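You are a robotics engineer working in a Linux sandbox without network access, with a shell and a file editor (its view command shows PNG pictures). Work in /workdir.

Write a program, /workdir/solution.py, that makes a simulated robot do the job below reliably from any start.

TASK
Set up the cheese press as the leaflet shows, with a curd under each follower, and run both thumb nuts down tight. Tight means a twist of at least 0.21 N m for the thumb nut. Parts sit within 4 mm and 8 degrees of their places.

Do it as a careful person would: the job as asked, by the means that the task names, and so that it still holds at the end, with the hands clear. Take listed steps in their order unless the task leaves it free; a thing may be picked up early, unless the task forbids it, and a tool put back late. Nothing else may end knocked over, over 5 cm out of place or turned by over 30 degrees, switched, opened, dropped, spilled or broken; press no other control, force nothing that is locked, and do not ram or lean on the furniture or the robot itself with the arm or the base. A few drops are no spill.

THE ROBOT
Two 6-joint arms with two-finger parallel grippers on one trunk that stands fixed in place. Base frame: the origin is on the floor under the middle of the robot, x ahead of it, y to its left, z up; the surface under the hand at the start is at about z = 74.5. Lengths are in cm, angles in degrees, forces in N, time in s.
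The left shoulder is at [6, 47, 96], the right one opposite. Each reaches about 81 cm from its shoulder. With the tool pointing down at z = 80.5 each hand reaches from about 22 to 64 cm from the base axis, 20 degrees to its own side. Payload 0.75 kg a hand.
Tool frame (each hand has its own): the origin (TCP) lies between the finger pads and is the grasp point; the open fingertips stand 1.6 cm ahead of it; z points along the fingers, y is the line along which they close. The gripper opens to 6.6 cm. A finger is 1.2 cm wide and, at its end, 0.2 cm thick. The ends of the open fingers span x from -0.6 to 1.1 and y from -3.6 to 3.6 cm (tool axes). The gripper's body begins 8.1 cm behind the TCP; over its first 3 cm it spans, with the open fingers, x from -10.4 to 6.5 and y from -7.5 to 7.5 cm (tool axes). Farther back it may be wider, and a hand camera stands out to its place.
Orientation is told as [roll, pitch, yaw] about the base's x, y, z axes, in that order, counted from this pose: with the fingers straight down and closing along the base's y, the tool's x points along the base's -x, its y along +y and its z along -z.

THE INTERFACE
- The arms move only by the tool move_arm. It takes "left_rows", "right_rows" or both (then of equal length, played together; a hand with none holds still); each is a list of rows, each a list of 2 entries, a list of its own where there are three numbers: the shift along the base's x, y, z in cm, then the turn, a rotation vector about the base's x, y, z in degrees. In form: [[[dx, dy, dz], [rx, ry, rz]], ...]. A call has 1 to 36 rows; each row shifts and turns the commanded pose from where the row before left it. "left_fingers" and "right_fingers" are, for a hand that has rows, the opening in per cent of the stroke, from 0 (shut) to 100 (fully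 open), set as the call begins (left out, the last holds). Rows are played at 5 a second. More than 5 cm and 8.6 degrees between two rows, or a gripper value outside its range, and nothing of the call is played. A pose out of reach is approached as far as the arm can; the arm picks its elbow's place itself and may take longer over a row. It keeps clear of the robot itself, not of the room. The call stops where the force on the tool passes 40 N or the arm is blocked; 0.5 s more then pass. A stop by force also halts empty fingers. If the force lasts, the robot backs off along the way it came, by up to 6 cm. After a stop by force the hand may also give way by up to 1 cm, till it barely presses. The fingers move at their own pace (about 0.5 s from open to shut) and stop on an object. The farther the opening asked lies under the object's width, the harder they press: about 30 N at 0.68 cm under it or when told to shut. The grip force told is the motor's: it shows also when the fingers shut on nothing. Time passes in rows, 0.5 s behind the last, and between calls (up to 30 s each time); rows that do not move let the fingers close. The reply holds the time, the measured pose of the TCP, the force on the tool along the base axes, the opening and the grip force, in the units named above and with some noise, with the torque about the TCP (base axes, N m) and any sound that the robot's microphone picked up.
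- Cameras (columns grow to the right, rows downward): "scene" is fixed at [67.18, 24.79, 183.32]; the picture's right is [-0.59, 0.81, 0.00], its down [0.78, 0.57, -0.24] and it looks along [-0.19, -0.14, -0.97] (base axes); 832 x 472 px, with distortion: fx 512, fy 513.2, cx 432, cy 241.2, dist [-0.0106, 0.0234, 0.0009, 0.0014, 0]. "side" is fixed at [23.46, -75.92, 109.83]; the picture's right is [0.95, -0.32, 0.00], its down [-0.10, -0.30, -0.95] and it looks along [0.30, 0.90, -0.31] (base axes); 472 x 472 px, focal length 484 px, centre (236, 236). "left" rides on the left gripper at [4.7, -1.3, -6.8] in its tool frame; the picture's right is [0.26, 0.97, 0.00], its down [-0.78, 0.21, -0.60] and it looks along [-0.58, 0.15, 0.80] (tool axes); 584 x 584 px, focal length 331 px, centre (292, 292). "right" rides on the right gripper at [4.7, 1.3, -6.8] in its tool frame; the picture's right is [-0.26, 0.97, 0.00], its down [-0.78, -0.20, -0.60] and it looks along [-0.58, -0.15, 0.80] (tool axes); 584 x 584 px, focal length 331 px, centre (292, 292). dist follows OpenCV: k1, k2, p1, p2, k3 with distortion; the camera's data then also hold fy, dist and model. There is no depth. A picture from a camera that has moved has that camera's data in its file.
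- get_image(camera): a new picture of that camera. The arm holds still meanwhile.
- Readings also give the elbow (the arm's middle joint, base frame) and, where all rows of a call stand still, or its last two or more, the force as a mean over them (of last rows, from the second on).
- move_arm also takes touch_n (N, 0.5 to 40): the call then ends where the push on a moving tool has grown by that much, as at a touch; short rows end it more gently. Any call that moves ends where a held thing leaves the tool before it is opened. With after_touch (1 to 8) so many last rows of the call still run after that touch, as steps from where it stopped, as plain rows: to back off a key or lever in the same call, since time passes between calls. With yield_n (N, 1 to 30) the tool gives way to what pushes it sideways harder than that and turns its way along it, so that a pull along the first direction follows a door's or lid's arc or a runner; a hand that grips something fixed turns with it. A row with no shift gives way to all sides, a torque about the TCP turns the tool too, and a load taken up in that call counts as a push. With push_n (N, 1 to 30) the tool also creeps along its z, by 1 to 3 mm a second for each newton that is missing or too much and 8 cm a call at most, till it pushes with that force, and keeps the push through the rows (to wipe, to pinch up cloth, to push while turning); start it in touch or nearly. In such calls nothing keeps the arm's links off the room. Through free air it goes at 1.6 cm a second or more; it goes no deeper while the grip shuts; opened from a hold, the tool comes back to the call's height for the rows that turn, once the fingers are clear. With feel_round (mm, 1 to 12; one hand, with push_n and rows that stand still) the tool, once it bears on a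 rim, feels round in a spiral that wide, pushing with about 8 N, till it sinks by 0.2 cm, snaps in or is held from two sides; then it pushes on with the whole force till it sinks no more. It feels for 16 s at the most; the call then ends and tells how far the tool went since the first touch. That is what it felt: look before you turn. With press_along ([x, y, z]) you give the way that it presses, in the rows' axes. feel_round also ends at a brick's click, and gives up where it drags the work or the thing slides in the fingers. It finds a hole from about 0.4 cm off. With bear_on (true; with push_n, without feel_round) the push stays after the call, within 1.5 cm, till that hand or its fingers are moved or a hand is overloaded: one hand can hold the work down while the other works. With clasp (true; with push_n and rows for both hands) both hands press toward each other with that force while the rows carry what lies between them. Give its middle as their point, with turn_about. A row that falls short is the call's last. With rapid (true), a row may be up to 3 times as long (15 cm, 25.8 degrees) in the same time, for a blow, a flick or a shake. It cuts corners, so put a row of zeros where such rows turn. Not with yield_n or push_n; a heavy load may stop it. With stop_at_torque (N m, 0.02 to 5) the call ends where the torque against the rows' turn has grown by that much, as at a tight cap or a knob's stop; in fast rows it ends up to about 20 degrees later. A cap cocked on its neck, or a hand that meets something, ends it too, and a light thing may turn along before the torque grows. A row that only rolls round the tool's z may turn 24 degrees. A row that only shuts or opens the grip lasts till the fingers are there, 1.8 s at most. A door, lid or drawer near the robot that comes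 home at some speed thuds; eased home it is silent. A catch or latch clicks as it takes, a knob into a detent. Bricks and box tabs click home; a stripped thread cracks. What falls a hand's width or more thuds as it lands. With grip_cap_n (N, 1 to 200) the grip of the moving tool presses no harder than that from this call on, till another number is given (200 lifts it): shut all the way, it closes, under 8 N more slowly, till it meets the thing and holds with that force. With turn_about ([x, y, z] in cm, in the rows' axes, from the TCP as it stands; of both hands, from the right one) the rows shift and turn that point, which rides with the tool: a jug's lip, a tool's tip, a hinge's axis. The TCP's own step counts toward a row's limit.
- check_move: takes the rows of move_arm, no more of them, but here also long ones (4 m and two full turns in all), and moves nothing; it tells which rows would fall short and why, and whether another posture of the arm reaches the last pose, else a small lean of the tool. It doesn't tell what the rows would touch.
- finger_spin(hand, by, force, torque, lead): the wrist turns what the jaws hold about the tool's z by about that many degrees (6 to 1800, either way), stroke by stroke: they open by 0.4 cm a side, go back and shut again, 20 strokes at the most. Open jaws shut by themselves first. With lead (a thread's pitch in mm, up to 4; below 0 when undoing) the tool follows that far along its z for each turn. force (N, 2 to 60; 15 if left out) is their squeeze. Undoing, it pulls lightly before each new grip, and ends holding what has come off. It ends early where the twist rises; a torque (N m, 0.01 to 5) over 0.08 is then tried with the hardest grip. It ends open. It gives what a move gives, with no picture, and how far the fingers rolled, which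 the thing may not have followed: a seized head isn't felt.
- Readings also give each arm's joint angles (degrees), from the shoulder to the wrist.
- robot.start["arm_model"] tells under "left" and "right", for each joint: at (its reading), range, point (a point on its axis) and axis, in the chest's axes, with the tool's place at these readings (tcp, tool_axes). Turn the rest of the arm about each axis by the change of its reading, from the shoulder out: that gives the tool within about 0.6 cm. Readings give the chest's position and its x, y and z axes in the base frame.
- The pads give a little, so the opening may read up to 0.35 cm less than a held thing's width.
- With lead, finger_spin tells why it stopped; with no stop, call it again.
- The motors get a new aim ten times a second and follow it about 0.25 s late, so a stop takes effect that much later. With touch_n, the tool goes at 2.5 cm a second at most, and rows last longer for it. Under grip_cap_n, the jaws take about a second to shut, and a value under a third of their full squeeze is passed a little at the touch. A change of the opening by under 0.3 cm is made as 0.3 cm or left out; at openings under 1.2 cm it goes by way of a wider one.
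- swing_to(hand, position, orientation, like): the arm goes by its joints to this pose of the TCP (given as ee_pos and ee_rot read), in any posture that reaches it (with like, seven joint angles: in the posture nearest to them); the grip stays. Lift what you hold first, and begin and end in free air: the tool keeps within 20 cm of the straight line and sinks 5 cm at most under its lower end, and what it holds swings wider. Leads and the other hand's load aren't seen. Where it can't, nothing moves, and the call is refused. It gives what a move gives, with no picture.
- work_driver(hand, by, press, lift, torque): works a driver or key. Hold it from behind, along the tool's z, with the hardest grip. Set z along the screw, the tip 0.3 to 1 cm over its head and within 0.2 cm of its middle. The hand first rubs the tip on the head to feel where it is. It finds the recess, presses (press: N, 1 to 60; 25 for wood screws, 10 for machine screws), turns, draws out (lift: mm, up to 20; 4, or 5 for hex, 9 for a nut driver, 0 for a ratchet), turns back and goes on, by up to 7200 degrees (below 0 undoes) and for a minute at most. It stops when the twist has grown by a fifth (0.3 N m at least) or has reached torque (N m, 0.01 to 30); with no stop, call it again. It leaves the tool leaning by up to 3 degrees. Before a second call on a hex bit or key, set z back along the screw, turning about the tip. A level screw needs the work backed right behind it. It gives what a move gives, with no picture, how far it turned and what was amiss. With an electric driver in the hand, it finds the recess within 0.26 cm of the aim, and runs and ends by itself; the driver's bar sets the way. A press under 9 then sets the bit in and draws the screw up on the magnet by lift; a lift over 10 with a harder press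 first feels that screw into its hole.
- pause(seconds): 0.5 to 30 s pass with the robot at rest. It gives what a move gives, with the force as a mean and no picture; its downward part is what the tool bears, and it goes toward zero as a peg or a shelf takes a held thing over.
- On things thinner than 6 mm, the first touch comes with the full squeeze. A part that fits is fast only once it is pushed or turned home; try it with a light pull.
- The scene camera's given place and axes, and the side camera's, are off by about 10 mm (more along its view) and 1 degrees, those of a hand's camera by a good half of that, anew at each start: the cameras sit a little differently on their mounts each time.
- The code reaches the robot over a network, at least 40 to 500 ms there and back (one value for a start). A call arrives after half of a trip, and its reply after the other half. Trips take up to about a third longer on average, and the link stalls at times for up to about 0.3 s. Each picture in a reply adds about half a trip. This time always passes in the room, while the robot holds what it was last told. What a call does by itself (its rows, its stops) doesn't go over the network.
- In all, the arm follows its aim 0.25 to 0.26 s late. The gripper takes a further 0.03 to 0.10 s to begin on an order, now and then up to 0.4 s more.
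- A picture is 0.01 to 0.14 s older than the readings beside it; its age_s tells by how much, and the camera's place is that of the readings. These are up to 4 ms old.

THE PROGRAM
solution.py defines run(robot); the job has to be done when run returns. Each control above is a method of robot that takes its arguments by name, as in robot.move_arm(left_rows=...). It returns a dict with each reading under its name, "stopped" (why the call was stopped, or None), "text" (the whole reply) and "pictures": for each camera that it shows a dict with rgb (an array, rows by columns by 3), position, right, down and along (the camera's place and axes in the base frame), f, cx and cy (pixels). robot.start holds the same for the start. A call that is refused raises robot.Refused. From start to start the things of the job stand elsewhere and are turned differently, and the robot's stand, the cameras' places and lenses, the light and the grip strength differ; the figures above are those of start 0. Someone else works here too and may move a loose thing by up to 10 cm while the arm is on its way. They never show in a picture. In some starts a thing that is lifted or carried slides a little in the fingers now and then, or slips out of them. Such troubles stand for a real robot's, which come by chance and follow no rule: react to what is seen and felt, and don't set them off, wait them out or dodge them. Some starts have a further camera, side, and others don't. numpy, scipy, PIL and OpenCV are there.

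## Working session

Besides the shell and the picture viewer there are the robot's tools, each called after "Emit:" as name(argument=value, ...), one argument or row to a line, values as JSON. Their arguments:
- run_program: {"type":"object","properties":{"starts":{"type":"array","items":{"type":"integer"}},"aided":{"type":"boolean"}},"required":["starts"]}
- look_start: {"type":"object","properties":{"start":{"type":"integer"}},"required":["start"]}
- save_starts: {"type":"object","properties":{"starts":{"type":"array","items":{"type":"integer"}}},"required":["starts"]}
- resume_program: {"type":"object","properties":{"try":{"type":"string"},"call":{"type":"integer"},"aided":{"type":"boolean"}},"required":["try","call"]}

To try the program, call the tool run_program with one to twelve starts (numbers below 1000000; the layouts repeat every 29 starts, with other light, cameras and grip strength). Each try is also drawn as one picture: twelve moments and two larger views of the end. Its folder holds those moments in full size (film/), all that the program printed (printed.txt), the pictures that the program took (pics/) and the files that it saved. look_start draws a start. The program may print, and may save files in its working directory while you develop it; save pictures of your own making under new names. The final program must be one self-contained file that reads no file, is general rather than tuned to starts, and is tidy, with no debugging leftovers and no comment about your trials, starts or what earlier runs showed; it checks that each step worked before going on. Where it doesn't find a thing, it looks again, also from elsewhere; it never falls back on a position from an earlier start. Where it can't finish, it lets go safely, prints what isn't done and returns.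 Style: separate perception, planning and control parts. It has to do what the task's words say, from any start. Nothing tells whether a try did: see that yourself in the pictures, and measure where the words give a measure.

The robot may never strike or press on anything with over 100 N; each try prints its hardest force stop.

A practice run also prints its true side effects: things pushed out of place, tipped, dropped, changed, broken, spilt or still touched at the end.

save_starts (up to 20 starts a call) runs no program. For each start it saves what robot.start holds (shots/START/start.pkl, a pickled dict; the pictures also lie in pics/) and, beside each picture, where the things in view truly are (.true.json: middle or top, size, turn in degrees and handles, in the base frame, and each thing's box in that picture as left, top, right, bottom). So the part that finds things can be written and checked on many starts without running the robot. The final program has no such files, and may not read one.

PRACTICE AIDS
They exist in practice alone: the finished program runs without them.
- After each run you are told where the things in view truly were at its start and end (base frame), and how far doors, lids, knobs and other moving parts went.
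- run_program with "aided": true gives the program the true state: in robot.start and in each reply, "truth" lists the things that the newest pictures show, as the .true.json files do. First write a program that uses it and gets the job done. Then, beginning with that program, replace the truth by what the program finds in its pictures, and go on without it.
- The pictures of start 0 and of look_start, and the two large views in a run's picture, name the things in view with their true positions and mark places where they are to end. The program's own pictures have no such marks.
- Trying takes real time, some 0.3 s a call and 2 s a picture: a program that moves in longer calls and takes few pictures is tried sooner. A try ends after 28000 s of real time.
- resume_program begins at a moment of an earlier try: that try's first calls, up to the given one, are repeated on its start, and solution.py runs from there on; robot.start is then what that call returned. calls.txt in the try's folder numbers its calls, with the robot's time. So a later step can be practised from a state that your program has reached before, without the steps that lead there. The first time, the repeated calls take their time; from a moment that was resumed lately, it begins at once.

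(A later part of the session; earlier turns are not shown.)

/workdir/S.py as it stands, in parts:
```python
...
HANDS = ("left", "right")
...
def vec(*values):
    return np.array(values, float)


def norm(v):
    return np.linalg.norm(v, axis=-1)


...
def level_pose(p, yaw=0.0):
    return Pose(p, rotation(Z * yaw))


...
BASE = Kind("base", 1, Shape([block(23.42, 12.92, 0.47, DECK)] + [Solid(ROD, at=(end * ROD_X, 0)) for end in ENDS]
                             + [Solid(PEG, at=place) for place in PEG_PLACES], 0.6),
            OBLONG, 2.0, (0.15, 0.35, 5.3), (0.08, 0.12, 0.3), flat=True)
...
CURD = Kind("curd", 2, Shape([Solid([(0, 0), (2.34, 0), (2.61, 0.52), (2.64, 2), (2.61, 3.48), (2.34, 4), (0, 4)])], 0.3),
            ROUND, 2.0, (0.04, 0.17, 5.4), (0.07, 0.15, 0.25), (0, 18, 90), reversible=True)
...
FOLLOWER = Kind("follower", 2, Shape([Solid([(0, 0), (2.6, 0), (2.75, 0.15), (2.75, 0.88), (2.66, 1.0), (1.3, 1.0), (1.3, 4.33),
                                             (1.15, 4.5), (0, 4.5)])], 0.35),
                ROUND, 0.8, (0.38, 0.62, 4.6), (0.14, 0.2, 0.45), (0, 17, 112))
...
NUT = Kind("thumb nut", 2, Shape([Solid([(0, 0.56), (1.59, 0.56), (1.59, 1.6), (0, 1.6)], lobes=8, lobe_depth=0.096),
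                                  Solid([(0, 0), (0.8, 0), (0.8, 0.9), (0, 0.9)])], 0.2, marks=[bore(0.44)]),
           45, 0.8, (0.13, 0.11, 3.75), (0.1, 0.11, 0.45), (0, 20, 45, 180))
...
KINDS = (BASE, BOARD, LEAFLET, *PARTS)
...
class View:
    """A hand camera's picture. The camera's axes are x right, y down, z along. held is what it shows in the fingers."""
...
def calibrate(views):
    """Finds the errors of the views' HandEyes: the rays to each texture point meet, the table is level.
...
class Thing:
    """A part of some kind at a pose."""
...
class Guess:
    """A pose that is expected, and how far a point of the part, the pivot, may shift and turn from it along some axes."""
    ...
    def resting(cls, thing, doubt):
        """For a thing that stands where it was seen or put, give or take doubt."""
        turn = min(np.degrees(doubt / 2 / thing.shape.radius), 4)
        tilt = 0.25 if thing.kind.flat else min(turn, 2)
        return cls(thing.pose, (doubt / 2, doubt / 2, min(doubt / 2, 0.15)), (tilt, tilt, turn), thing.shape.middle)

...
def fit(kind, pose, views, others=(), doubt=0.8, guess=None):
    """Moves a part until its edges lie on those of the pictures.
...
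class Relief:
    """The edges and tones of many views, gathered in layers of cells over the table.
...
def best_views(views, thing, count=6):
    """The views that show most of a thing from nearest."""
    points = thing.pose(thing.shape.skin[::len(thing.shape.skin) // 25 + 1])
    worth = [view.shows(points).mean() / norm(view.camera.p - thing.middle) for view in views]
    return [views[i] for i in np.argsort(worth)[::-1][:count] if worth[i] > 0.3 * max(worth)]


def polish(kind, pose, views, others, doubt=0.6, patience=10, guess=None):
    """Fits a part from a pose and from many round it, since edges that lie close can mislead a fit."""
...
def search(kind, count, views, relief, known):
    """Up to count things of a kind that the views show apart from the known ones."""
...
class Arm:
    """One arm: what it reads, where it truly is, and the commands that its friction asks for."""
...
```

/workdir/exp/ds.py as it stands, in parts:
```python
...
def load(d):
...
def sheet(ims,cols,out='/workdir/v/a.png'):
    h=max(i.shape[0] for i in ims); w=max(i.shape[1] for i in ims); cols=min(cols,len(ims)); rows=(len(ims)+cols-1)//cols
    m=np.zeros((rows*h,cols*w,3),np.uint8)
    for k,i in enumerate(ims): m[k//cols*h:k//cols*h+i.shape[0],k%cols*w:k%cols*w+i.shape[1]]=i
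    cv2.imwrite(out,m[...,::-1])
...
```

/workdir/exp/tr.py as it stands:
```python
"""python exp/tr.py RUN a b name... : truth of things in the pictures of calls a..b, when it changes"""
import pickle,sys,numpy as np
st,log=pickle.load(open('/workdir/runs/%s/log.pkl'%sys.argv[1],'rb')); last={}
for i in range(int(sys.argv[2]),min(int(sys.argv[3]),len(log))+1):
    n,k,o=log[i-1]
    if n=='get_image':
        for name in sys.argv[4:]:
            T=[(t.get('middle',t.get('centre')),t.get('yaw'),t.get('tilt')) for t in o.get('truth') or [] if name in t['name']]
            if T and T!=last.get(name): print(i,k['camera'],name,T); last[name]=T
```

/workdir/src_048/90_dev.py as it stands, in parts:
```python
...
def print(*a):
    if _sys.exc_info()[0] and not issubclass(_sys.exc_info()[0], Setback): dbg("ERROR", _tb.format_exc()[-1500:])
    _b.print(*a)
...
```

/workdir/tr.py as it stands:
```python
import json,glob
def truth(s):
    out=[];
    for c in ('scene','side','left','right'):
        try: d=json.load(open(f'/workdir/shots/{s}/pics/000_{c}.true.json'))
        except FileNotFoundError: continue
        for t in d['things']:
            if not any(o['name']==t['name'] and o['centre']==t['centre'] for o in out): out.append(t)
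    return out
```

```bash
cd /workdir && cat src/20_calibration.py; ls exp; grep -n -A16 "^def survey_poses" src/*.py
```

```text
# ======================================================================================
# PERCEPTION
# ======================================================================================

def told_camera(picture):
    """The pose of a picture's camera as the robot tells it."""
    axes = np.array([picture["right"], picture["down"], picture["along"]], float).T
    return Pose(picture["position"], Rotation.from_matrix(axes).as_matrix())


class View:
    """A hand camera's picture. The camera's axes are x right, y down, z along. held is what it shows in the fingers."""

    def __init__(self, picture, eye, opening):
        self.rgb = np.asarray(picture["rgb"])
        self.f = vec(picture["f"], picture.get("fy", picture["f"]))
        self.centre = vec(picture["cx"], picture["cy"]) - 0.5
        self.size = vec(self.rgb.shape[1], self.rgb.shape[0])
        self.lens = np.c_[np.diag([*self.f, 0])[:, :2], [*self.centre, 1]]
        if np.any(picture.get("dist", 0)):
            self.rgb = cv2.undistort(self.rgb, self.lens, np.asarray(picture["dist"], float))
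        self.eye, self.opening, self.held = eye, opening, []
        self.joints = eye.kinematics.joints(told_camera(picture) @ eye.told_mount.inverse())
        self.locate()

    def locate(self):
        """Works out where the tool and the camera truly were."""
        self.tool = self.eye.tool(self.joints)
        self.camera = self.tool @ self.eye.mount
        return self.camera

    def project(self, points):
        """Pixels of points; those behind the camera land far outside the picture."""
        local = self.camera.local(points)
        return local[..., :2] / np.maximum(local[..., 2:], 1e-3) * self.f + self.centre

    def inside(self, pixels, margin=0.0):
        return np.all((pixels >= margin) & (pixels <= self.size - 1 - margin), axis=-1)

    def behind_fingers(self, points):
        return Hand.hides(self.tool.local(self.camera.p), self.tool.local(points), self.opening)

    def shows(self, points):
        return self.inside(self.project(points), 4) & ~self.behind_fingers(points)

    def flatten(self, image, corner, cell, size):
        """An image of this view laid on the level plane through corner; rows are y, columns x."""
        to_pixels = self.lens @ self.camera.R.T @ np.c_[cell * X, cell * Y, corner - self.camera.p]
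        flat = cv2.warpPerspective(image, to_pixels, size, flags=cv2.INTER_LINEAR | cv2.WARP_INVERSE_MAP)
        flat[to_pixels[2, 0] * np.arange(size[0]) + to_pixels[2, 1] * np.arange(size[1])[:, None] < -to_pixels[2, 2]] = 0
        return flat


class HandEye:
    """How one arm's true joints, camera mount and stand differ from what its motors tell."""

    SPREAD = vec(2, 1, 1, 5, 3, 3, 0.6, 0.6, 0.8, 0.6, 0.6, 0.6, 0.1, 0.1, 0.1)

    def __init__(self, kinematics, told_mount):
        self.kinematics, self.told_mount = kinematics, told_mount
        self.errors = np.zeros(len(self.SPREAD))
        self.stand = Pose()

    def joint_error(self, q):
        """Offsets of the joints, and the sag of three of them under the arm's weight."""
        shoulder, elbow, wrist = self.errors[12:]
        return self.errors[:6] + vec(0, shoulder, elbow, 0, wrist, 0) * Kinematics.leverage(q)

    def tool(self, told_joints):
        return self.stand @ self.kinematics.pose(told_joints + self.joint_error(told_joints))

    def told_joints(self, tool):
        """The joint readings at which the tool truly has this pose."""
        q = self.kinematics.joints(self.stand.inverse() @ tool)
        return q - self.joint_error(q - self.errors[:6])

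    @property
    def mount(self):
        """The camera's true pose in the tool frame."""
        return Pose(self.told_mount.p + self.errors[6:9], rotation(self.errors[9:12]) @ self.told_mount.R)


def table_features(view, scale=10, extent=42):
    """Texture points of a view laid flat on the table: rays (camera axes) and descriptors."""
    corner = vec(*(view.camera.p + 0.4 * extent * view.camera.axis)[:2] - extent, TABLE_Z)
    flat = view.flatten(view.rgb, corner, 1 / scale, (2 * extent * scale,) * 2)
    lit = cv2.erode((cv2.blur(flat.max(2), (7, 7)) > 45).astype(np.uint8), np.ones((13, 13)))
    sift, grey = cv2.SIFT_create(2000, contrastThreshold=0.01), cv2.cvtColor(flat, cv2.COLOR_RGB2GRAY)
    keys = list({key.pt: key for key in sift.detect(grey, lit) if key.size < 14}.values())
    for key in keys:
        key.angle = 0
    keys, found = sift.compute(grey, keys)
    if not keys:
        return np.zeros((0, 3)), np.zeros((0, 128), np.float32)
    places = corner + np.c_[(np.array([key.pt for key in keys]) - 0.25) / scale, np.zeros(len(keys))]
    return unit(view.camera.local(places)), unit(np.sqrt(found))


def match_pair(a, b, cameras, doubt):
    """Indices of the texture points that two views share, if the cameras are off by doubt at most."""
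    (rays_a, looks_a), (rays_b, looks_b) = a, b
    world = [rays @ camera.R.T for rays, camera in zip((rays_a, rays_b), cameras)]
    places = [camera.p + w * (TABLE_Z + 0.5 - camera.p[2]) / w[:, 2:] for w, camera in zip(world, cameras)]
    i, j = np.nonzero(cdist(*places) < doubt + 2)
    apart = np.abs(unit(np.cross(world[0][i], world[1][j])) @ (cameras[0].p - cameras[1].p))
    i, j = i[apart < doubt], j[apart < doubt]
    if len(i) < 30:
        return i[:0], j[:0]
    likeness = np.zeros((len(rays_a), len(rays_b)), np.float32)
    likeness[i, j] = (looks_a @ looks_b.T)[i, j]
    rows, best = np.arange(len(rays_a)), likeness.argmax(1)
    top, mutual = likeness[rows, best], likeness.argmax(0)[best] == rows
    likeness[rows, best] = 0
    i = np.flatnonzero(mutual & (top > 0.9) & (1 - top < 0.62 * (1 - likeness.max(1))))
    j = best[i]
    if len(i) >= 10:
        flat = [rays[:, :2] / rays[:, 2:] for rays in (rays_a[i], rays_b[j])]
        agree = cv2.findEssentialMat(*flat, np.eye(3), cv2.RANSAC, 0.999, 0.003)[1]
        if agree is not None and agree.sum() >= max(10, 0.4 * len(i)):
            return i[agree[:, 0] > 0], j[agree[:, 0] > 0]
    return i[:0], j[:0]


def match_views(features, cameras, doubts):
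    """Tracks of texture points over the views: for each ray its view, its track, its direction."""
    first = np.cumsum([0] + [len(rays) for rays, _ in features])
    links = [np.zeros((2, 0), int)]
    for a, b in itertools.combinations(range(len(features)), 2):
        if doubts[a, b] > 0:
            links.append(np.array(match_pair(features[a], features[b], (cameras[a], cameras[b]), doubts[a, b])) + first[[a, b], None])
    links = np.hstack(links)
    track_of = connected_components(coo_matrix((np.ones(links.shape[1]), links), (first[-1],) * 2), directed=False)[1]
    view_of = np.repeat(np.arange(len(features)), np.diff(first))
    seen = np.bincount(track_of)
    seen_apart = np.bincount(np.unique(np.c_[track_of, view_of], axis=0)[:, 0])
    keep = (seen[track_of] >= 2) & (seen == seen_apart)[track_of]
    return view_of[keep], np.unique(track_of[keep], return_inverse=True)[1], np.vstack([rays for rays, _ in features])[keep]


def triangulate(origins, rays, track_of):
    """The point nearest to each track's rays, and how well the rays' spread fixes it."""
    across = np.eye(3) - rays[:, :, None] * rays[:, None, :]
    A, b = np.zeros((track_of.max() + 1, 3, 3)), np.zeros((track_of.max() + 1, 3))
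    np.add.at(A, track_of, across)
    np.add.at(b, track_of, np.einsum("nij,nj->ni", across, origins))
    return np.linalg.solve(A + 1e-9 * np.eye(3), b[..., None])[..., 0], A


def levelling(points):
    """The small motion that lays the table's texture points at the table's height."""
    points = points[np.abs(points[:, 2] - TABLE_Z) < 2]
    lifts, best = np.arange(-1, 1, 0.02), (-np.inf, Pose())
    for roll, pitch in itertools.product(np.arange(-0.6, 0.61, 0.05), repeat=2):
        tilt = Pose().turned([roll, pitch, 0], vec(45, 0, TABLE_Z))
        height = tilt(points)[:, 2] + lifts[:, None] - TABLE_Z
        on_table, on_boards = (np.exp(-((height - z) / 0.13) ** 2).sum(1) for z in (0, BOARD.shape.height))
        score = on_table + 0.7 * on_boards - (height < -0.3).sum(1) - 20 * (roll ** 2 + pitch ** 2)
        if score.max() > best[0]:
            best = score.max(), tilt.shifted(Z * lifts[score.argmax()])
    return best[1]


def adjust(eyes, views, tracks, first_scale):
    """Sets the eyes' errors so that the rays of each track meet.

    Returns each ray's miss in pixels and the points that are well fixed.
    """
    view_of, track_of, rays = tracks
    spread = np.tile(HandEye.SPREAD, len(eyes))

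    def misses(errors):
        for eye, own in zip(eyes, errors.reshape(len(eyes), -1)):
            eye.errors = own.copy()
        cameras = [view.locate() for view in views]
        origins = np.array([c.p for c in cameras])[view_of]
        world = np.einsum("nij,nj->ni", np.array([c.R for c in cameras])[view_of], rays)
        points, firmness = triangulate(origins, world, track_of)
        return (unit(points[track_of] - origins) - world) * views[0].f[0], points, firmness

    def residuals(errors, trust):
        return np.r_[(misses(errors)[0] * trust[track_of, None]).ravel(), 1.5 * errors / spread]

    errors = np.concatenate([eye.errors for eye in eyes])
    for scale in np.r_[np.geomspace(first_scale, 0.6, 8), 0.6]:
        miss, points, firmness = misses(errors)
        worst = np.zeros(len(points))
        np.maximum.at(worst, track_of, norm(miss))
        trust = (np.linalg.eigvalsh(firmness)[:, 0] > 0.02) / (1 + (worst / scale) ** 2)
        now = residuals(errors, trust)
        slopes = np.array([(residuals(errors + 0.01 * e, trust) - now) / 0.01 for e in np.eye(len(errors))])
        errors = errors - np.linalg.solve(slopes @ slopes.T, slopes @ now)
    miss, points, _ = misses(errors)
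    return norm(miss), points[trust > 0.2]


def calibrate(views):
    """Finds the errors of the views' HandEyes: the rays to each texture point meet, the table is level.

    Returns how many sound points the cameras share, or 0 if the rays do not meet.
    """
    eyes = list(dict.fromkeys(view.eye for view in views))
    owner = np.array([eyes.index(view.eye) for view in views])
    same, features = owner[:, None] == owner, [table_features(view) for view in views]
    for within, across, scale in ((7, 0, 15), (0.3, 6, 25), (0.25, 0.25, 2)):
        tracks = match_views(features, [view.camera for view in views], np.where(same, within, across))
        if len(tracks[0]) < 200:
            return 0
        miss, points = adjust(eyes, views, tracks, scale)
    stand = levelling(points) @ eyes[0].stand
    for eye in eyes:
        eye.stand = stand
    for view in views:
        view.locate()
    sound = [set(tracks[1][(owner[tracks[0]] == k) & (miss < 1)]) for k in range(len(eyes))]
    return len(set.intersection(*sound)) if np.median(miss) < 0.8 else 0
a1.py
a10.py
a11.py
a12.py
a13.py
a14.py
a15.py
a16.py
a2.py
a3.py
a4.py
a5.py
a6.py
a7.py
a8.py
a9.py
b1.py
b10.py
b11.py
b2.py
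b3.py
b4.py
b5.py
b6.py
b7.py
b8.py
b9.py
c1.py
c2.py
c3.py
c4.py
c5.py
c6.py
c7.py
c8.py
c9.py
cal.py
cal_old.py
cal_v2.py
ctx.sh
cu.py
d1.py
d2.py
d3.py
d4.py
d5.py
d6.py
d7.py
d8.py
dim.py
ds.py
e1.py
e10.py
e11.py
e2.py
e3.py
e30.py
e31.py
e4.py
e5.py
e6.py
e7.py
e8.py
e9.py
ed.py
ev.py
f1.py
f2.py
f3.py
f4.py
f5.py
fin.py
g1.py
g2.py
k1.py
kin.py
lg.py
lib.py
lint.py
pl.py
q1.py
q2.py
q3.py
q4.py
q5.py
q6.py
ref.py
rp.py
rq.py
sfm.py
strokes.py
sum.sh
sv.py
t1.py
t2.py
t3.py
t4.py
t5.py
t6.py
t7.py
tr.py
tune.py
src/40_planning.py:439:def survey_poses(kinematics, lap):
src/40_planning.py-440-    """Tool poses from which an arm's camera sees its half of the table; each lap has others.
src/40_planning.py-441-
src/40_planning.py-442-    The right arm is half a lap ahead of the left, so that the two stay apart.
src/40_planning.py-443-    """
src/40_planning.py-444-    side, dice = np.sign(kinematics.shoulder[1]), np.random.default_rng(lap)
src/40_planning.py-445-    stations = np.array(STATIONS, float) + (lap > 0) * dice.uniform((-3, -3, 0, 0, -25, -6), (1, 3, 2, 8, 15, 6), (len(STATIONS), 6))
src/40_planning.py-446-    stations = np.roll(stations * (1, side, 1, 1, side, side), 0 if side > 0 else -7, axis=0)
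src/40_planning.py-447-    return [kinematics.facing(station[:3], *station[3:]) for station in stations]
src/40_planning.py-448-
src/40_planning.py-449-
src/40_planning.py-450-def rest_pose(kinematics):
src/40_planning.py-451-    """Where a hand waits, out of the other's way."""
src/40_planning.py-452-    return kinematics.facing(vec(33, kinematics.shoulder[1], 101))
```

```bash
cd /workdir && cat exp/lib.py | head -60; cat exp/sv.py | head -40; cat runs/048_start171/pics/005_left.json; python - <<'E'
import cv2,glob,numpy as np
fs=sorted(glob.glob('/workdir/runs/048_start171/pics/*.png'),key=lambda f:int(f.split('/')[-1].split('_')[0]))
fs=[f for f in fs if not f.split('/')[-1].startswith('000')][:24]
im=[cv2.putText(cv2.resize(cv2.imread(f),(270,270),interpolation=cv2.INTER_AREA),f.split('/')[-1][:-4],(3,14),0,0.5,(0,255,255),1) for f in fs]
cv2.imwrite('/workdir/v/a.png',np.vstack([np.hstack(im[i:i+6]) for i in range(0,24,6)]))
E
```

```text
import numpy as np, pickle, time, os
from scipy.spatial.transform import Rotation as Rot
np.set_printoptions(precision=2,suppress=True,linewidth=200)
R0=np.diag([-1.,1,-1])
SH={'left':np.array([6,47,96.]),'right':np.array([6,-47,96.])}
def rpy(r): return Rot.from_euler('xyz',r,degrees=True).as_matrix()@R0
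def rv(v): return Rot.from_rotvec(v,degrees=True).as_matrix()
def torv(R): return Rot.from_matrix(R).as_rotvec(degrees=True)
LOG=[]
def log(tag,o,**k):
    d={a:b for a,b in o.items() if a not in('pictures','text')}; d['tag']=tag; d.update(k)
    d['pictures']={c:{a:b for a,b in p.items()} for c,p in o.get('pictures',{}).items()}
    LOG.append(d)
def dump(): pickle.dump(LOG,open('log.pkl','wb'))
def nat(h,p,tilt=0,roll=0):
    az=np.degrees(np.arctan2(p[1]-SH[h][1],p[0]-SH[h][0]))
    return rv([0,0,az])@rpy([0,-tilt,0])@rv([0,0,roll])
def wrist(h,p,R): return np.linalg.norm(np.array(p)-20*R[:,2]-SH[h])
class Arm:
    def __init__(s,robot,h):
        s.r=robot; s.h=h; s.sync(robot.start); s.o=robot.start
    def sync(s,o): s.p=np.array(o[s.h+'_ee_pos']); s.R=rpy(o[s.h+'_ee_rot'])
    def rows(s,rows,tag='',say=True,fingers=None,**k):
        if fingers is not None: k[s.h+'_fingers']=fingers
        rows=[[[float(x) for x in a],[float(x) for x in b]] for a,b in rows]
        o=s.r.move_arm(**{s.h+'_rows':rows},**k); s.o=o
        for a,b in rows: s.p=s.p+a; s.R=rv(b)@s.R
        log(tag,o,hand=s.h,cp=s.p,cR=s.R)
        if say: s.say(o,tag)
        if o['stopped']: s.sync(o)
        return o
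    def err(s): return np.array(s.o[s.h+'_ee_pos'])-s.p, torv(rpy(s.o[s.h+'_ee_rot'])@s.R.T)
    def say(s,o,tag=''):
        s.o=o; e,r=s.err()
        print(tag,s.h[0],'t',o['time'],'cmd',s.p,'err',e,r,'F',o[s.h+'_contact_force'],'w',o[s.h+'_width'],o[s.h+'_finger_force'],o['stopped'] or '',{k:v for k,v in o.items() if not k.startswith(('left_','right_','chest','left j','right j')) and k not in('text','time','pictures','truth','stopped')} or '')
    def go(s,p,R=None,step=4,rstep=8,**k):
        R=s.R if R is None else R
        p=np.array(p,float); d=p-s.p; v=torv(R@s.R.T)
        if wrist(s.h,p,R)>60: print('UNREACHABLE',p,wrist(s.h,p,R)); return
        n=int(max(1,np.ceil(np.linalg.norm(d)/step),np.ceil(np.linalg.norm(v)/rstep)))
        return s.rows([[d/n,v/n]]*n,**k)
    def pic(s,cam=None,tag='pic'):
        o=s.r.get_image(camera=cam or s.h); d=dict(s.o); d['pictures']=o['pictures']; d['truth']=o.get('truth'); log(tag,d,hand=s.h); return o
from rp import *
def survey(r,k=0):
    f=sorted(glob.glob(rdir(r)+'/survey_*.pkl'),key=lambda f:int(f.split('_')[-1][:-4]))[k]
    return [fill(r,v) for v in unp(f)]
def true_things(r):
    s=int(rdir(r).split('start')[-1]); st,log=pickle.load(open(rdir(r)+'/log.pkl','rb')); out={}
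    for rep in [st]+[c[2] for c in log[:41]]:
        for t in rep.get('truth') or []:
            n=t['name']
            if n in SH: out[(n,tuple(np.round(t.get('centre',t.get('middle')),0)))]=t
    return list(out.values())
if __name__=='__main__':
    r=sys.argv[1]; V=survey(r); T=true_things(r)
    t=[t for t in T if t['name']=='press bar'][0]; print(t)
    th=Thing(BAR,tpose(t)); B=best_views(V,th)
    for s in (0,):
        p,sup=fit(BAR,th.pose,B,[],0.7); print(p.p,p.tilt,sup); p,sup=polish(BAR,p,B,[]); print(p.p,p.tilt,sup)
    sheet([overlay(v,Thing(BAR,p),size=496) for v in B],3)
{"position": [27.74, 22.58, 104.95], "right": [0.5156, 0.8568, 0.0003], "down": [0.6846, -0.4123, 0.6011], "along": [0.5152, -0.3097, -0.7992], "f": 330.7, "cx": 292.0, "cy": 292.0, "age_s": 0.034}
```

View /workdir/v/a.png

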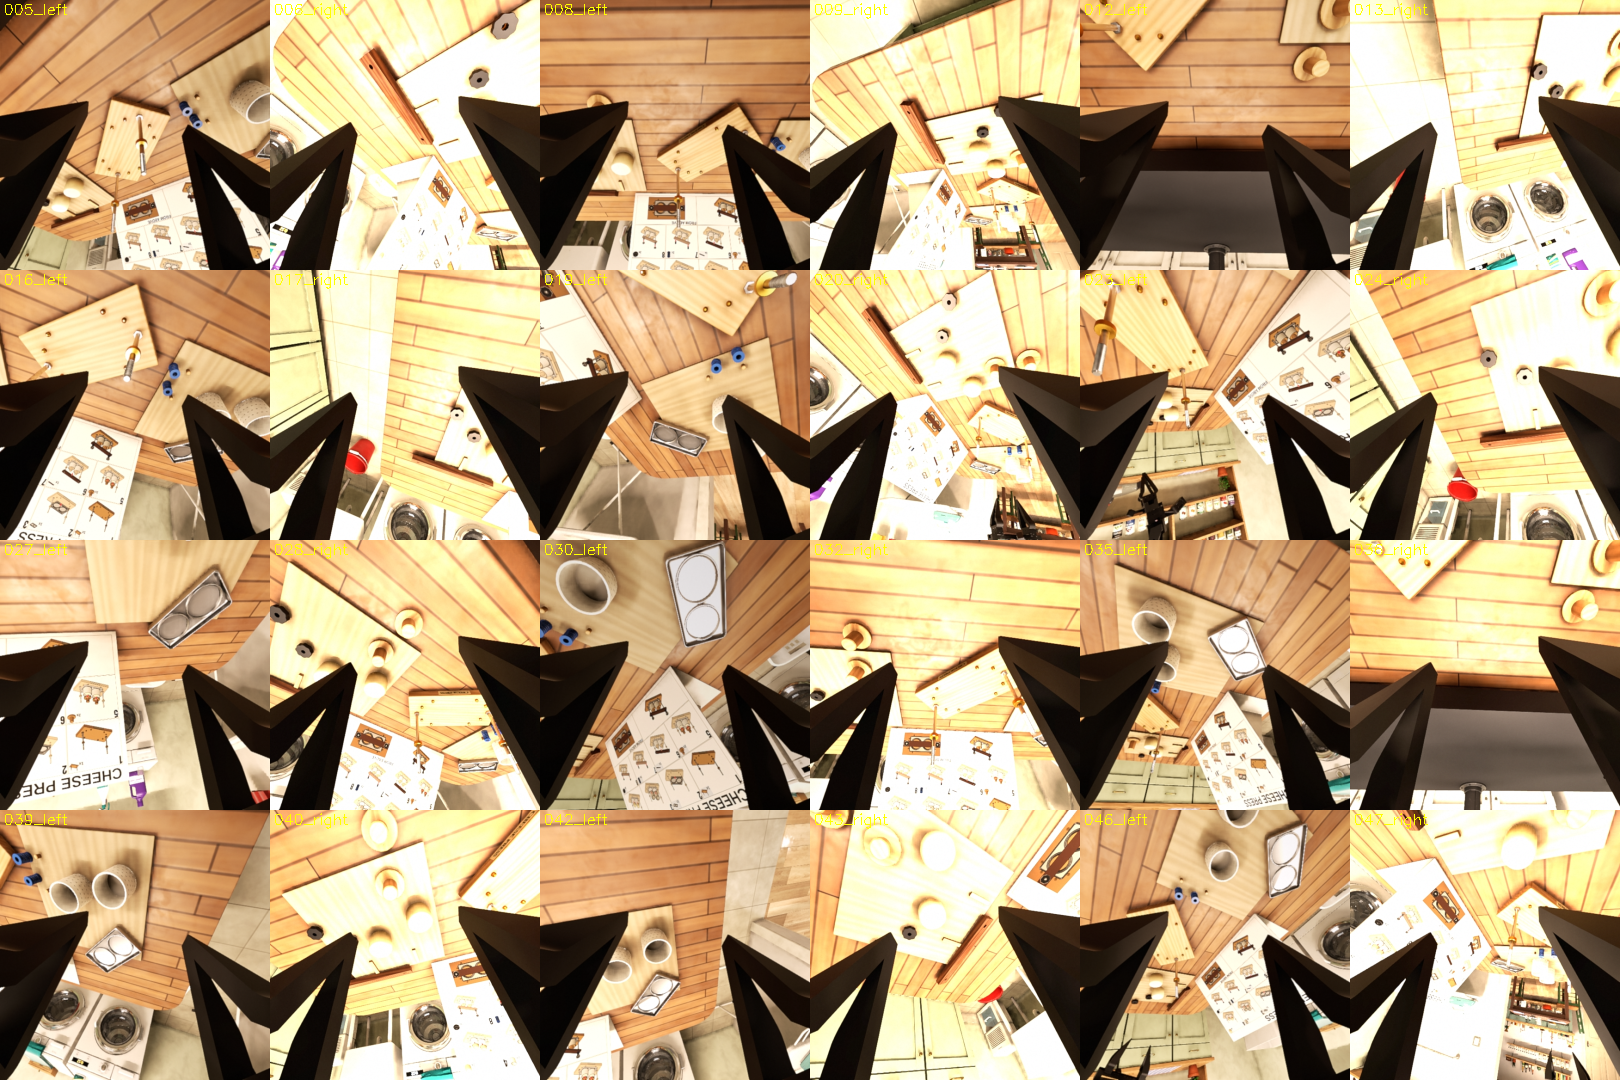

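```bash
cd /workdir && python - <<'E'
import cv2,glob,numpy as np,os
out=[]
for d in sorted(glob.glob('runs/0*_start*')):
    r={}
    for h in ('left','right'):
        fs=sorted(glob.glob(d+'/pics/*_%s.png'%h),key=lambda f:int(f.split('/')[-1].split('_')[0]))
        if len(fs)<13 or not fs[0].split('/')[-1].startswith('000') or int(fs[1].split('/')[-1].split('_')[0])>9: break
        a=np.array([cv2.imread(f)[:200:3,::3] for f in fs[1:13]])
        z=cv2.imread(fs[0])
        r[h]=(np.median(a[...,1]),(a.min(-1)>245).mean(),z.mean())
    if len(r)==2: out.append((int(d.split('start')[-1]),r))
o={s:r for s,r in out}
rows=sorted([(r[h][0],s,h,r[h][1],r[h][2]) for s,r in o.items() for h in r])
print(len(o)); print(' '.join('%d'%x[0] for x in rows))
for x in rows[-12:]+rows[:4]: print('G %d start %d %s white %.2f first %.0f'%x)
d='runs/048_start171/pics/'
im=[cv2.resize(cv2.imread(d+f),(472,472)) for f in ('000_left.png','000_right.png','000_side.png')]
im2=[cv2.resize(cv2.imread(d+f),(472,472)) for f in ('043_right.png','040_right.png','028_right.png')]
cv2.imwrite('v/a.png',np.vstack([np.hstack(im),np.hstack(im2)]))
E
```

```text
82
108 112 113 116 117 117 118 120 120 120 121 121 122 123 124 125 125 125 126 126 126 126 126 126 126 126 126 126 127 128 128 128 129 130 130 130 130 131 131 131 132 133 133 133 133 134 134 135 135 136 136 136 136 136 137 137 137 138 138 138 138 139 139 139 139 139 139 140 140 141 141 141 141 141 141 142 142 142 142 142 143 143 144 144 144 144 145 145 145 145 145 146 146 146 147 147 147 147 148 148 148 149 149 149 149 149 150 150 151 151 152 152 153 154 154 154 155 155 155 155 156 158 158 158 159 159 160 161 161 161 162 162 164 164 164 165 165 165 165 166 166 166 166 168 168 169 169 170 170 172 172 172 173 175 175 176 178 178 179 182 188 197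 216 253
G 173 start 127 left white 0.01 first 136
G 175 start 77 right white 0.00 first 127
G 175 start 130 right white 0.01 first 130
G 176 start 11 right white 0.01 first 118
G 178 start 5 right white 0.00 first 131
G 178 start 108 left white 0.04 first 146
G 179 start 113 right white 0.01 first 136
G 182 start 16 right white 0.00 first 133
G 188 start 124 right white 0.01 first 143
G 197 start 5 left white 0.03 first 150
G 216 start 89 right white 0.05 first 153
G 253 start 171 right white 0.14 first 177
G 108 start 132 left white 0.00 first 90
G 112 start 116 right white 0.00 first 86
G 113 start 138 left white 0.00 first 100
G 116 start 48 right white 0.00 first 104
```

View /workdir/v/a.png

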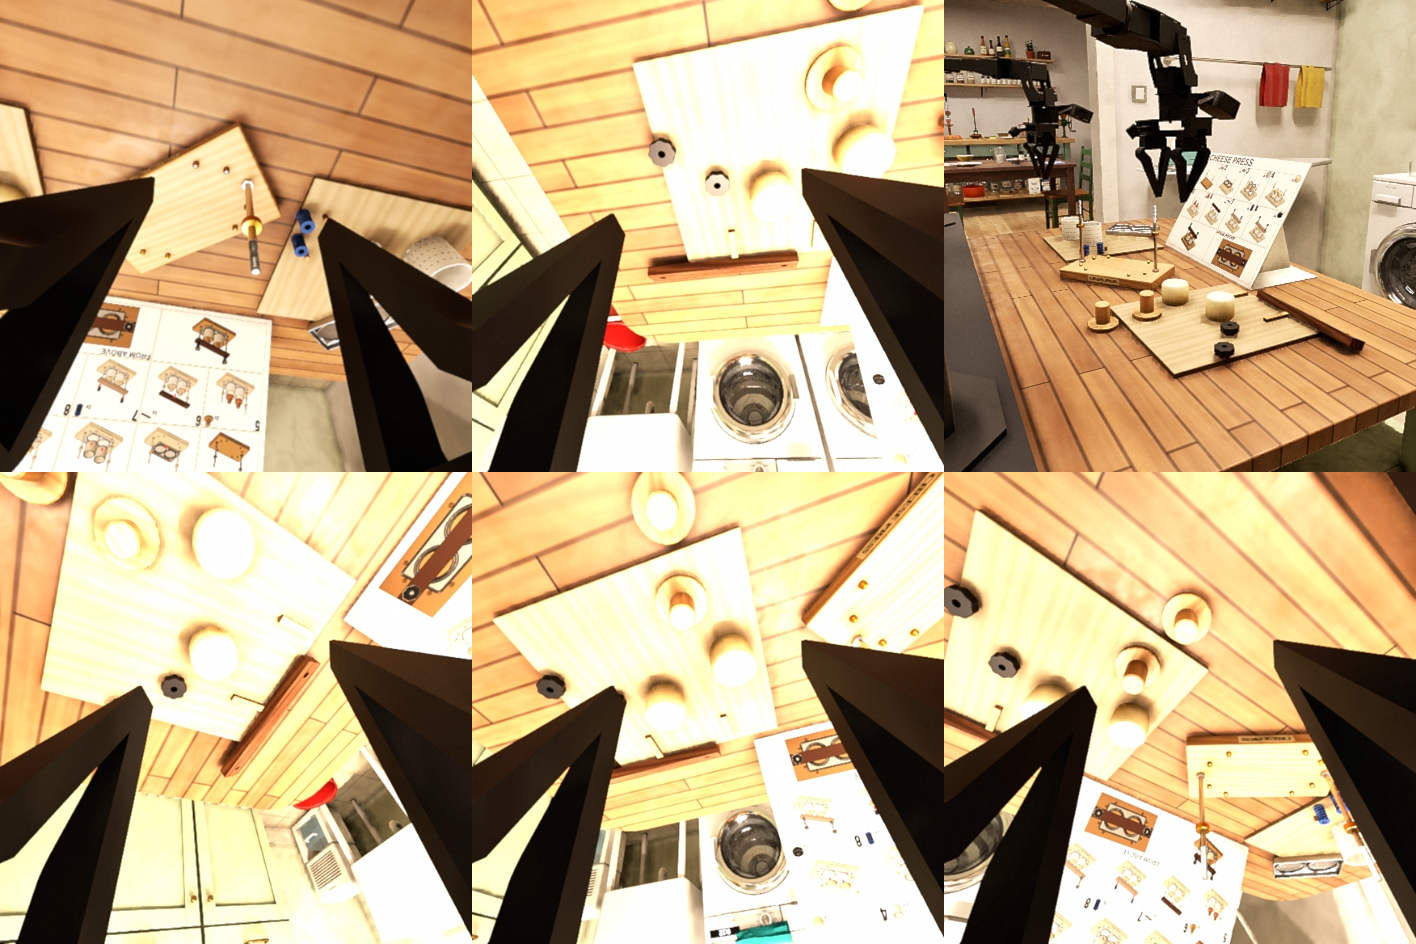

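Emit:
save_starts(
  starts=[171],
)

```text
shots/171: start.pkl, pics/000_scene.true.json, pics/000_right.true.json, pics/000_left.true.json, pics/000_side.true.json
```

```bash
cd /workdir && cat exp/rp.py; cat build.sh
```

```text
from ds import *
import S,glob
def _reg():
    reg={k:v for k,v in vars(S).items() if isinstance(v,(Kind,type)) and not k.startswith('_')}
    reg.update({k+'.shape':v.shape for k,v in reg.items() if isinstance(v,Kind)}); reg['SPY']=reg['REFUSED']=None
    return reg
def unp(f):
    reg=_reg()
    class U(pickle.Unpickler):
        def persistent_load(s,k): return reg[k]
    return U(open(f,'rb')).load()
def rdir(r): return glob.glob('/workdir/runs/%s*'%r)[0] if not r.startswith('/') else r
_order={}
def fill(r,v):
    if v.rgb is None:
        d=rdir(r)
        if d not in _order:
            log=pickle.load(open(d+'/log.pkl','rb'))[1]; idx=[i+1 for i,c in enumerate(log) if c[0]=='get_image']
            files=[f for f in sorted(glob.glob(d+'/pics/*.png'),key=lambda f:int(f.split('/')[-1].split('_')[0])) if not f.split('/')[-1].startswith('000')]
            _order[d]=dict(zip(idx,files[-len(idx):]))
        v.rgb=cv2.imread(_order[d][v.index])[...,::-1].copy()
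    return v
def fits(r): return unp(rdir(r)+'/fits.pkl')
def get(r,i,F=None):
    kind,p0,p1,V,others,doubt,axis=(F or fits(r))[i]
    return kind,p0,p1,[fill(r,v) for v in V],others,doubt,axis
def full(v,things,others=(),scale=1.0):
    im=cv2.resize(v.rgb,None,fx=scale,fy=scale,interpolation=cv2.INTER_CUBIC)
    for t,c in zip(things,((255,0,0),(0,255,0),(0,128,255))):
        for q in (v.project(t.pose(visible_edges(v,t,others)[0]))+.5)*scale-.5: cv2.circle(im,(int(q[0]*16),int(q[1]*16)),14,c,-1,cv2.LINE_AA,4)
    return im[::-1,::-1].copy()
if __name__=='__main__':
    r=sys.argv[1]; F=fits(r); ims=[]
    for a in sys.argv[2:]:
        kind,p0,p1,V,others,doubt,axis=get(r,int(a.strip('f')),F); v=V[-1]
        if a.endswith('f') or kind.shape.radius>8: im=full(v,[Thing(kind,p1),Thing(kind,p0)],others,.85)
        else:
            pts=[v.project(p(visible_edges(v,Thing(kind,p),others)[0])) for p in (p1,p0)]
            im=crop(v,p1(kind.shape.middle),kind.shape.radius*1.5,496,np.vstack(pts),[(255,0,0)]*len(pts[0])+[(0,255,0)]*len(pts[1]))
        cv2.putText(im,'%s %s'%(a,kind.name),(5,20),0,.6,(255,255,0),2); ims.append(im)
    sheet(ims,3)
View.held=[]
#!/bin/bash
# ./build.sh            -> final file
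# ./build.sh dev        -> final + harness
# ./build.sh exp/x.py   -> library parts + experiment + harness
cd /workdir
LIB=$(ls src/[0-5]*.py)
if [ -z "$1" ]; then cat $LIB src/[6-8]*.py > solution.py
elif [ "$1" = dev ]; then cat $LIB src/[6-8]*.py src/90_dev.py > solution.py
else cat $LIB $(ls src/[6-8]*.py 2>/dev/null) "$1" src/90_dev.py > solution.py; fi
cat $LIB $(ls src/[6-8]*.py 2>/dev/null) > S.py
python -m py_compile solution.py && wc -l solution.py
```

```bash
cd /workdir && export OMP_NUM_THREADS=1 && cat exp/ds.py | head -30; nproc; cat > exp/x1.py <<'E'
from rp import *
import json
def survey_of(run,s,n=24):
    st=pickle.load(open('/workdir/shots/%d/start.pkl'%s,'rb'))
    arms={h:Arm(h,st) for h in HANDS}
    fs=[f for f in sorted(glob.glob('/workdir/runs/%s/pics/*.png'%run),key=lambda f:int(f.split('/')[-1].split('_')[0])) if not f.split('/')[-1].startswith('000')][:n]
    V=[]
    for f in fs:
        p=json.load(open(f[:-4]+'.json')); p['rgb']=cv2.imread(f)[...,::-1].copy()
        V.append(View(p,arms[f.split('_')[-1][:-4]].eye,6.6))
    return V
if __name__=='__main__':
    V=survey_of('048_start171',171,int(sys.argv[1]))
    print('cal',calibrate(V),[v.eye.errors for v in V[:2]])
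    relief,things=Relief(V),[]
    for kind in KINDS:
        f=search(kind,kind.count,V,relief,things); things+=f
        print(kind.name,[(t.middle,round(t.support,2)) for t in f],flush=True)
E
(python exp/x1.py 24 > /tmp/a24.txt 2>&1 &) ; python exp/x1.py 48 > /tmp/a48.txt 2>&1; cat /tmp/a24.txt /tmp/a48.txt
```

```text
import sys,pickle,time; sys.path.insert(0,'/workdir')
from S import *
from tr import truth
np.set_printoptions(precision=2,suppress=True,linewidth=200)
def load(d):
    sh=pickle.load(open(d+'/shots.pkl','rb')); er=pickle.load(open(d+'/errors.pkl','rb'))
    eyes=[HandEye(Kinematics((6,y,96)),None) for y in (47,-47)]
    for e,x in zip(eyes,er): e.errors=x; e.stand=Pose(er[2],er[3])
    V=[]
    for s in sh:
        e=eyes[int(s[0])]; e.told_mount=e.told_mount or e.kinematics.pose(s[1]).inverse()@told_camera(s[2]); v=View(s[2],e,s[3] if len(s)>3 else 6.6)
        v.tag=s[4] if len(s)>4 else 'survey'; v.hand=HANDS[int(s[0])]
        if len(s)>5: v.right=eyes[1].tool(s[5])
        V.append(v)
    return V
def sheet(ims,cols,out='/workdir/v/a.png'):
    h=max(i.shape[0] for i in ims); w=max(i.shape[1] for i in ims); cols=min(cols,len(ims)); rows=(len(ims)+cols-1)//cols
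    m=np.zeros((rows*h,cols*w,3),np.uint8)
    for k,i in enumerate(ims): m[k//cols*h:k//cols*h+i.shape[0],k%cols*w:k%cols*w+i.shape[1]]=i
    cv2.imwrite(out,m[...,::-1])
def crop(v,p,rad,size=300,pts=(),cols=None):
    c=v.project(np.array(p,float)); r=rad*v.f[0]/norm(v.camera.p-p); s=size/2/r
    M=np.array([[-s,0,size/2+s*c[0]],[0,-s,size/2+s*c[1]]])
    im=cv2.warpAffine(v.rgb,M,(size,size),flags=cv2.INTER_CUBIC)
    for k,q in enumerate(pts):
        q=M@[*q,1]; cv2.circle(im,(int(q[0]*16),int(q[1]*16)),16,(255,0,0) if cols is None else tuple(int(x) for x in cols[k]),-1,cv2.LINE_AA,4)
    return im
SH={'whey pan':PAN,'cheese mold':MOLD,'press spring':SPRING,'cheese curd':CURD,'follower':FOLLOWER,'thumb nut':NUT,'press bar':BAR,'cheese press base':BASE,'first cheese press parts board':BOARD,'second cheese press parts board':BOARD}
def tpose(t): return level_pose(vec(*t['centre'])-Z*t['size'][2]/2,t['yaw'])
def overlay(v,th,rad=None,size=310,others=(),at=None):
1
cal 184 [array([-0.54, -0.04,  0.13,  1.43, -0.83,  0.88,  0.5 , -0.24, -0.39,  0.52,  0.71,  0.04, -0.03,  0.  ,  0.  ]), array([ 0.58, -0.03,  0.18, -1.51, -1.01, -4.35,  0.16,  0.02,  0.21,  0.03, -0.13, -0.17, -0.03,  0.  , -0.01])]
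base [(array([48.19,  7.54, 83.3 ]), np.float64(0.57))]
board [(array([ 53.69, -23.94,  75.01]), np.float64(0.65)), (array([53.99, 36.96, 74.82]), np.float64(0.62))]
leaflet [(array([71.89,  6.36, 78.48]), np.float64(0.42))]
whey pan [(array([66.42, 42.33, 75.85]), np.float64(0.63))]
mold [(array([50.48, 35.45, 78.35]), np.float64(0.62)), (array([47.73, 44.86, 78.3 ]), np.float64(0.54))]
curd [(array([ 51.81, -14.46,  77.64]), np.float64(0.34))]
follower [(array([ 36.4 , -16.58,  76.82]), np.float64(0.55)), (array([ 44.3 , -17.85,  77.81]), np.float64(0.43))]
bar [(array([ 68.55, -32.34,  75.98]), np.float64(0.48))]
spring [(array([45.54, 23.9 , 77.  ]), np.float64(0.75)), (array([49.64, 24.63, 76.97]), np.float64(0.75))]
thumb nut [(array([ 53.56, -30.86,  76.24]), np.float64(0.69)), (array([ 48.65, -36.59,  76.28]), np.float64(0.67))]
cal 316 [array([-0.52,  0.02,  0.09,  1.43, -0.81,  0.86,  0.52, -0.25, -0.39,  0.51,  0.7 ,  0.04, -0.04,  0.  ,  0.02]), array([ 0.6 , -0.01,  0.21, -1.52, -1.05, -4.31,  0.15,  0.02,  0.2 ,  0.02, -0.13, -0.17, -0.02,  0.  , -0.  ])]
base [(array([48.19,  7.55, 83.31]), np.float64(0.54))]
board [(array([ 53.69, -23.93,  75.02]), np.float64(0.64)), (array([53.98, 36.99, 74.9 ]), np.float64(0.62))]
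leaflet [(array([72.1 ,  6.16, 78.19]), np.float64(0.32))]
whey pan [(array([66.4 , 42.38, 75.93]), np.float64(0.62))]
mold [(array([47.72, 44.87, 78.35]), np.float64(0.64)), (array([50.47, 35.47, 78.41]), np.float64(0.61))]
curd [(array([ 51.8 , -14.44,  77.61]), np.float64(0.35))]
follower [(array([ 36.39, -16.57,  76.82]), np.float64(0.56)), (array([ 44.31, -17.85,  77.79]), np.float64(0.45))]
bar [(array([ 68.53, -32.36,  76.01]), np.float64(0.52))]
spring [(array([49.62, 24.66, 77.01]), np.float64(0.76)), (array([45.53, 23.93, 76.99]), np.float64(0.76))]
thumb nut [(array([ 48.63, -36.59,  76.25]), np.float64(0.73)), (array([ 53.55, -30.87,  76.26]), np.float64(0.7))]
```

```bash
cd /workdir && export OMP_NUM_THREADS=1 && cat > exp/x2.py <<'E'
from x1 import *
V=survey_of('048_start171',171,24); calibrate(V)
raw=[v.rgb for v in V]; right=V[1].eye
T=[Thing(CURD,level_pose(vec(51.8,-14.45,75.55),0)),Thing(CURD,level_pose(vec(55.7,-24.45,75.55),0)),Thing(FOLLOWER,level_pose(vec(44.3,-17.85,75.55),0)),Thing(FOLLOWER,level_pose(vec(36.4,-16.57,74.55),0)),Thing(NUT,level_pose(vec(53.55,-30.87,75.47),84)),Thing(BASE,level_pose(vec(48.19,7.55,74.5),-50))]
u=np.arange(256)/255
def show(name,lut):
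    for v,r in zip(V,raw): v.rgb=np.uint8(np.rint(255*lut))[r] if v.eye is right else r
    out=[]
    for t in T:
        B=best_views([v for v in V if v.eye is right],t); o=[x for x in T if x is not t]
        p,s=polish(t.kind,t.pose,B,o,0.6,2); single=[fit(t.kind,p,[b],o,0.2,Guess.resting(Thing(t.kind,p),0.3))[1] for b in B[:4]]
        out.append('%s %.2f (%.2f) d%.2f'%(t.kind.name[:4],s,np.mean(single),norm(p(t.shape.middle)-t.middle)))
    print(name,' | '.join(out),flush=True)
show('none',u)
for g in (2,3): show('gamma %g'%g,u**g)
for a,g in ((0.5,6),(0.5,10),(0.4,16),(0.6,16),(0.5,25)): show('mix %g %g'%(a,g),(1-a)*u+a*u**g)
lut=0.5*u+0.5*u**12
sheet([np.uint8(255*lut)[raw[i]][::1,::1] for i in (19,21,13)],3)
E
python exp/x2.py
```

```text
none curd 0.37 (0.37) d0.07 | curd 0.23 (0.22) d0.08 | foll 0.44 (0.46) d0.03 | foll 0.60 (0.61) d0.02 | thum 0.69 (0.79) d0.04 | base 0.54 (0.58) d0.02
gamma 2 curd 0.47 (0.47) d0.06 | curd 0.29 (0.30) d0.14 | foll 0.52 (0.57) d0.01 | foll 0.66 (0.66) d0.02 | thum 0.71 (0.78) d0.03 | base 0.59 (0.64) d0.01
gamma 3 curd 0.51 (0.50) d0.06 | curd 0.39 (0.34) d0.13 | foll 0.54 (0.61) d0.01 | foll 0.67 (0.68) d0.03 | thum 0.67 (0.70) d0.04 | base 0.59 (0.65) d0.01
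mix 0.5 6 curd 0.51 (0.48) d0.05 | curd 0.38 (0.34) d0.11 | foll 0.54 (0.59) d0.02 | foll 0.66 (0.67) d0.03 | thum 0.71 (0.77) d0.04 | base 0.58 (0.63) d0.01
mix 0.5 10 curd 0.52 (0.50) d0.04 | curd 0.41 (0.37) d0.09 | foll 0.54 (0.60) d0.03 | foll 0.66 (0.67) d0.03 | thum 0.70 (0.76) d0.03 | base 0.58 (0.63) d0.01
mix 0.4 16 curd 0.53 (0.50) d0.04 | curd 0.42 (0.40) d0.07 | foll 0.53 (0.58) d0.03 | foll 0.65 (0.66) d0.04 | thum 0.72 (0.78) d0.03 | base 0.58 (0.63) d0.02
mix 0.6 16 curd 0.55 (0.51) d0.03 | curd 0.46 (0.43) d0.07 | foll 0.55 (0.60) d0.03 | foll 0.66 (0.67) d0.05 | thum 0.67 (0.71) d0.03 | base 0.58 (0.64) d0.02
mix 0.5 25 curd 0.55 (0.48) d0.01 | curd 0.46 (0.44) d0.07 | foll 0.56 (0.60) d0.04 | foll 0.66 (0.68) d0.04 | thum 0.70 (0.76) d0.02 | base 0.58 (0.64) d0.02
```

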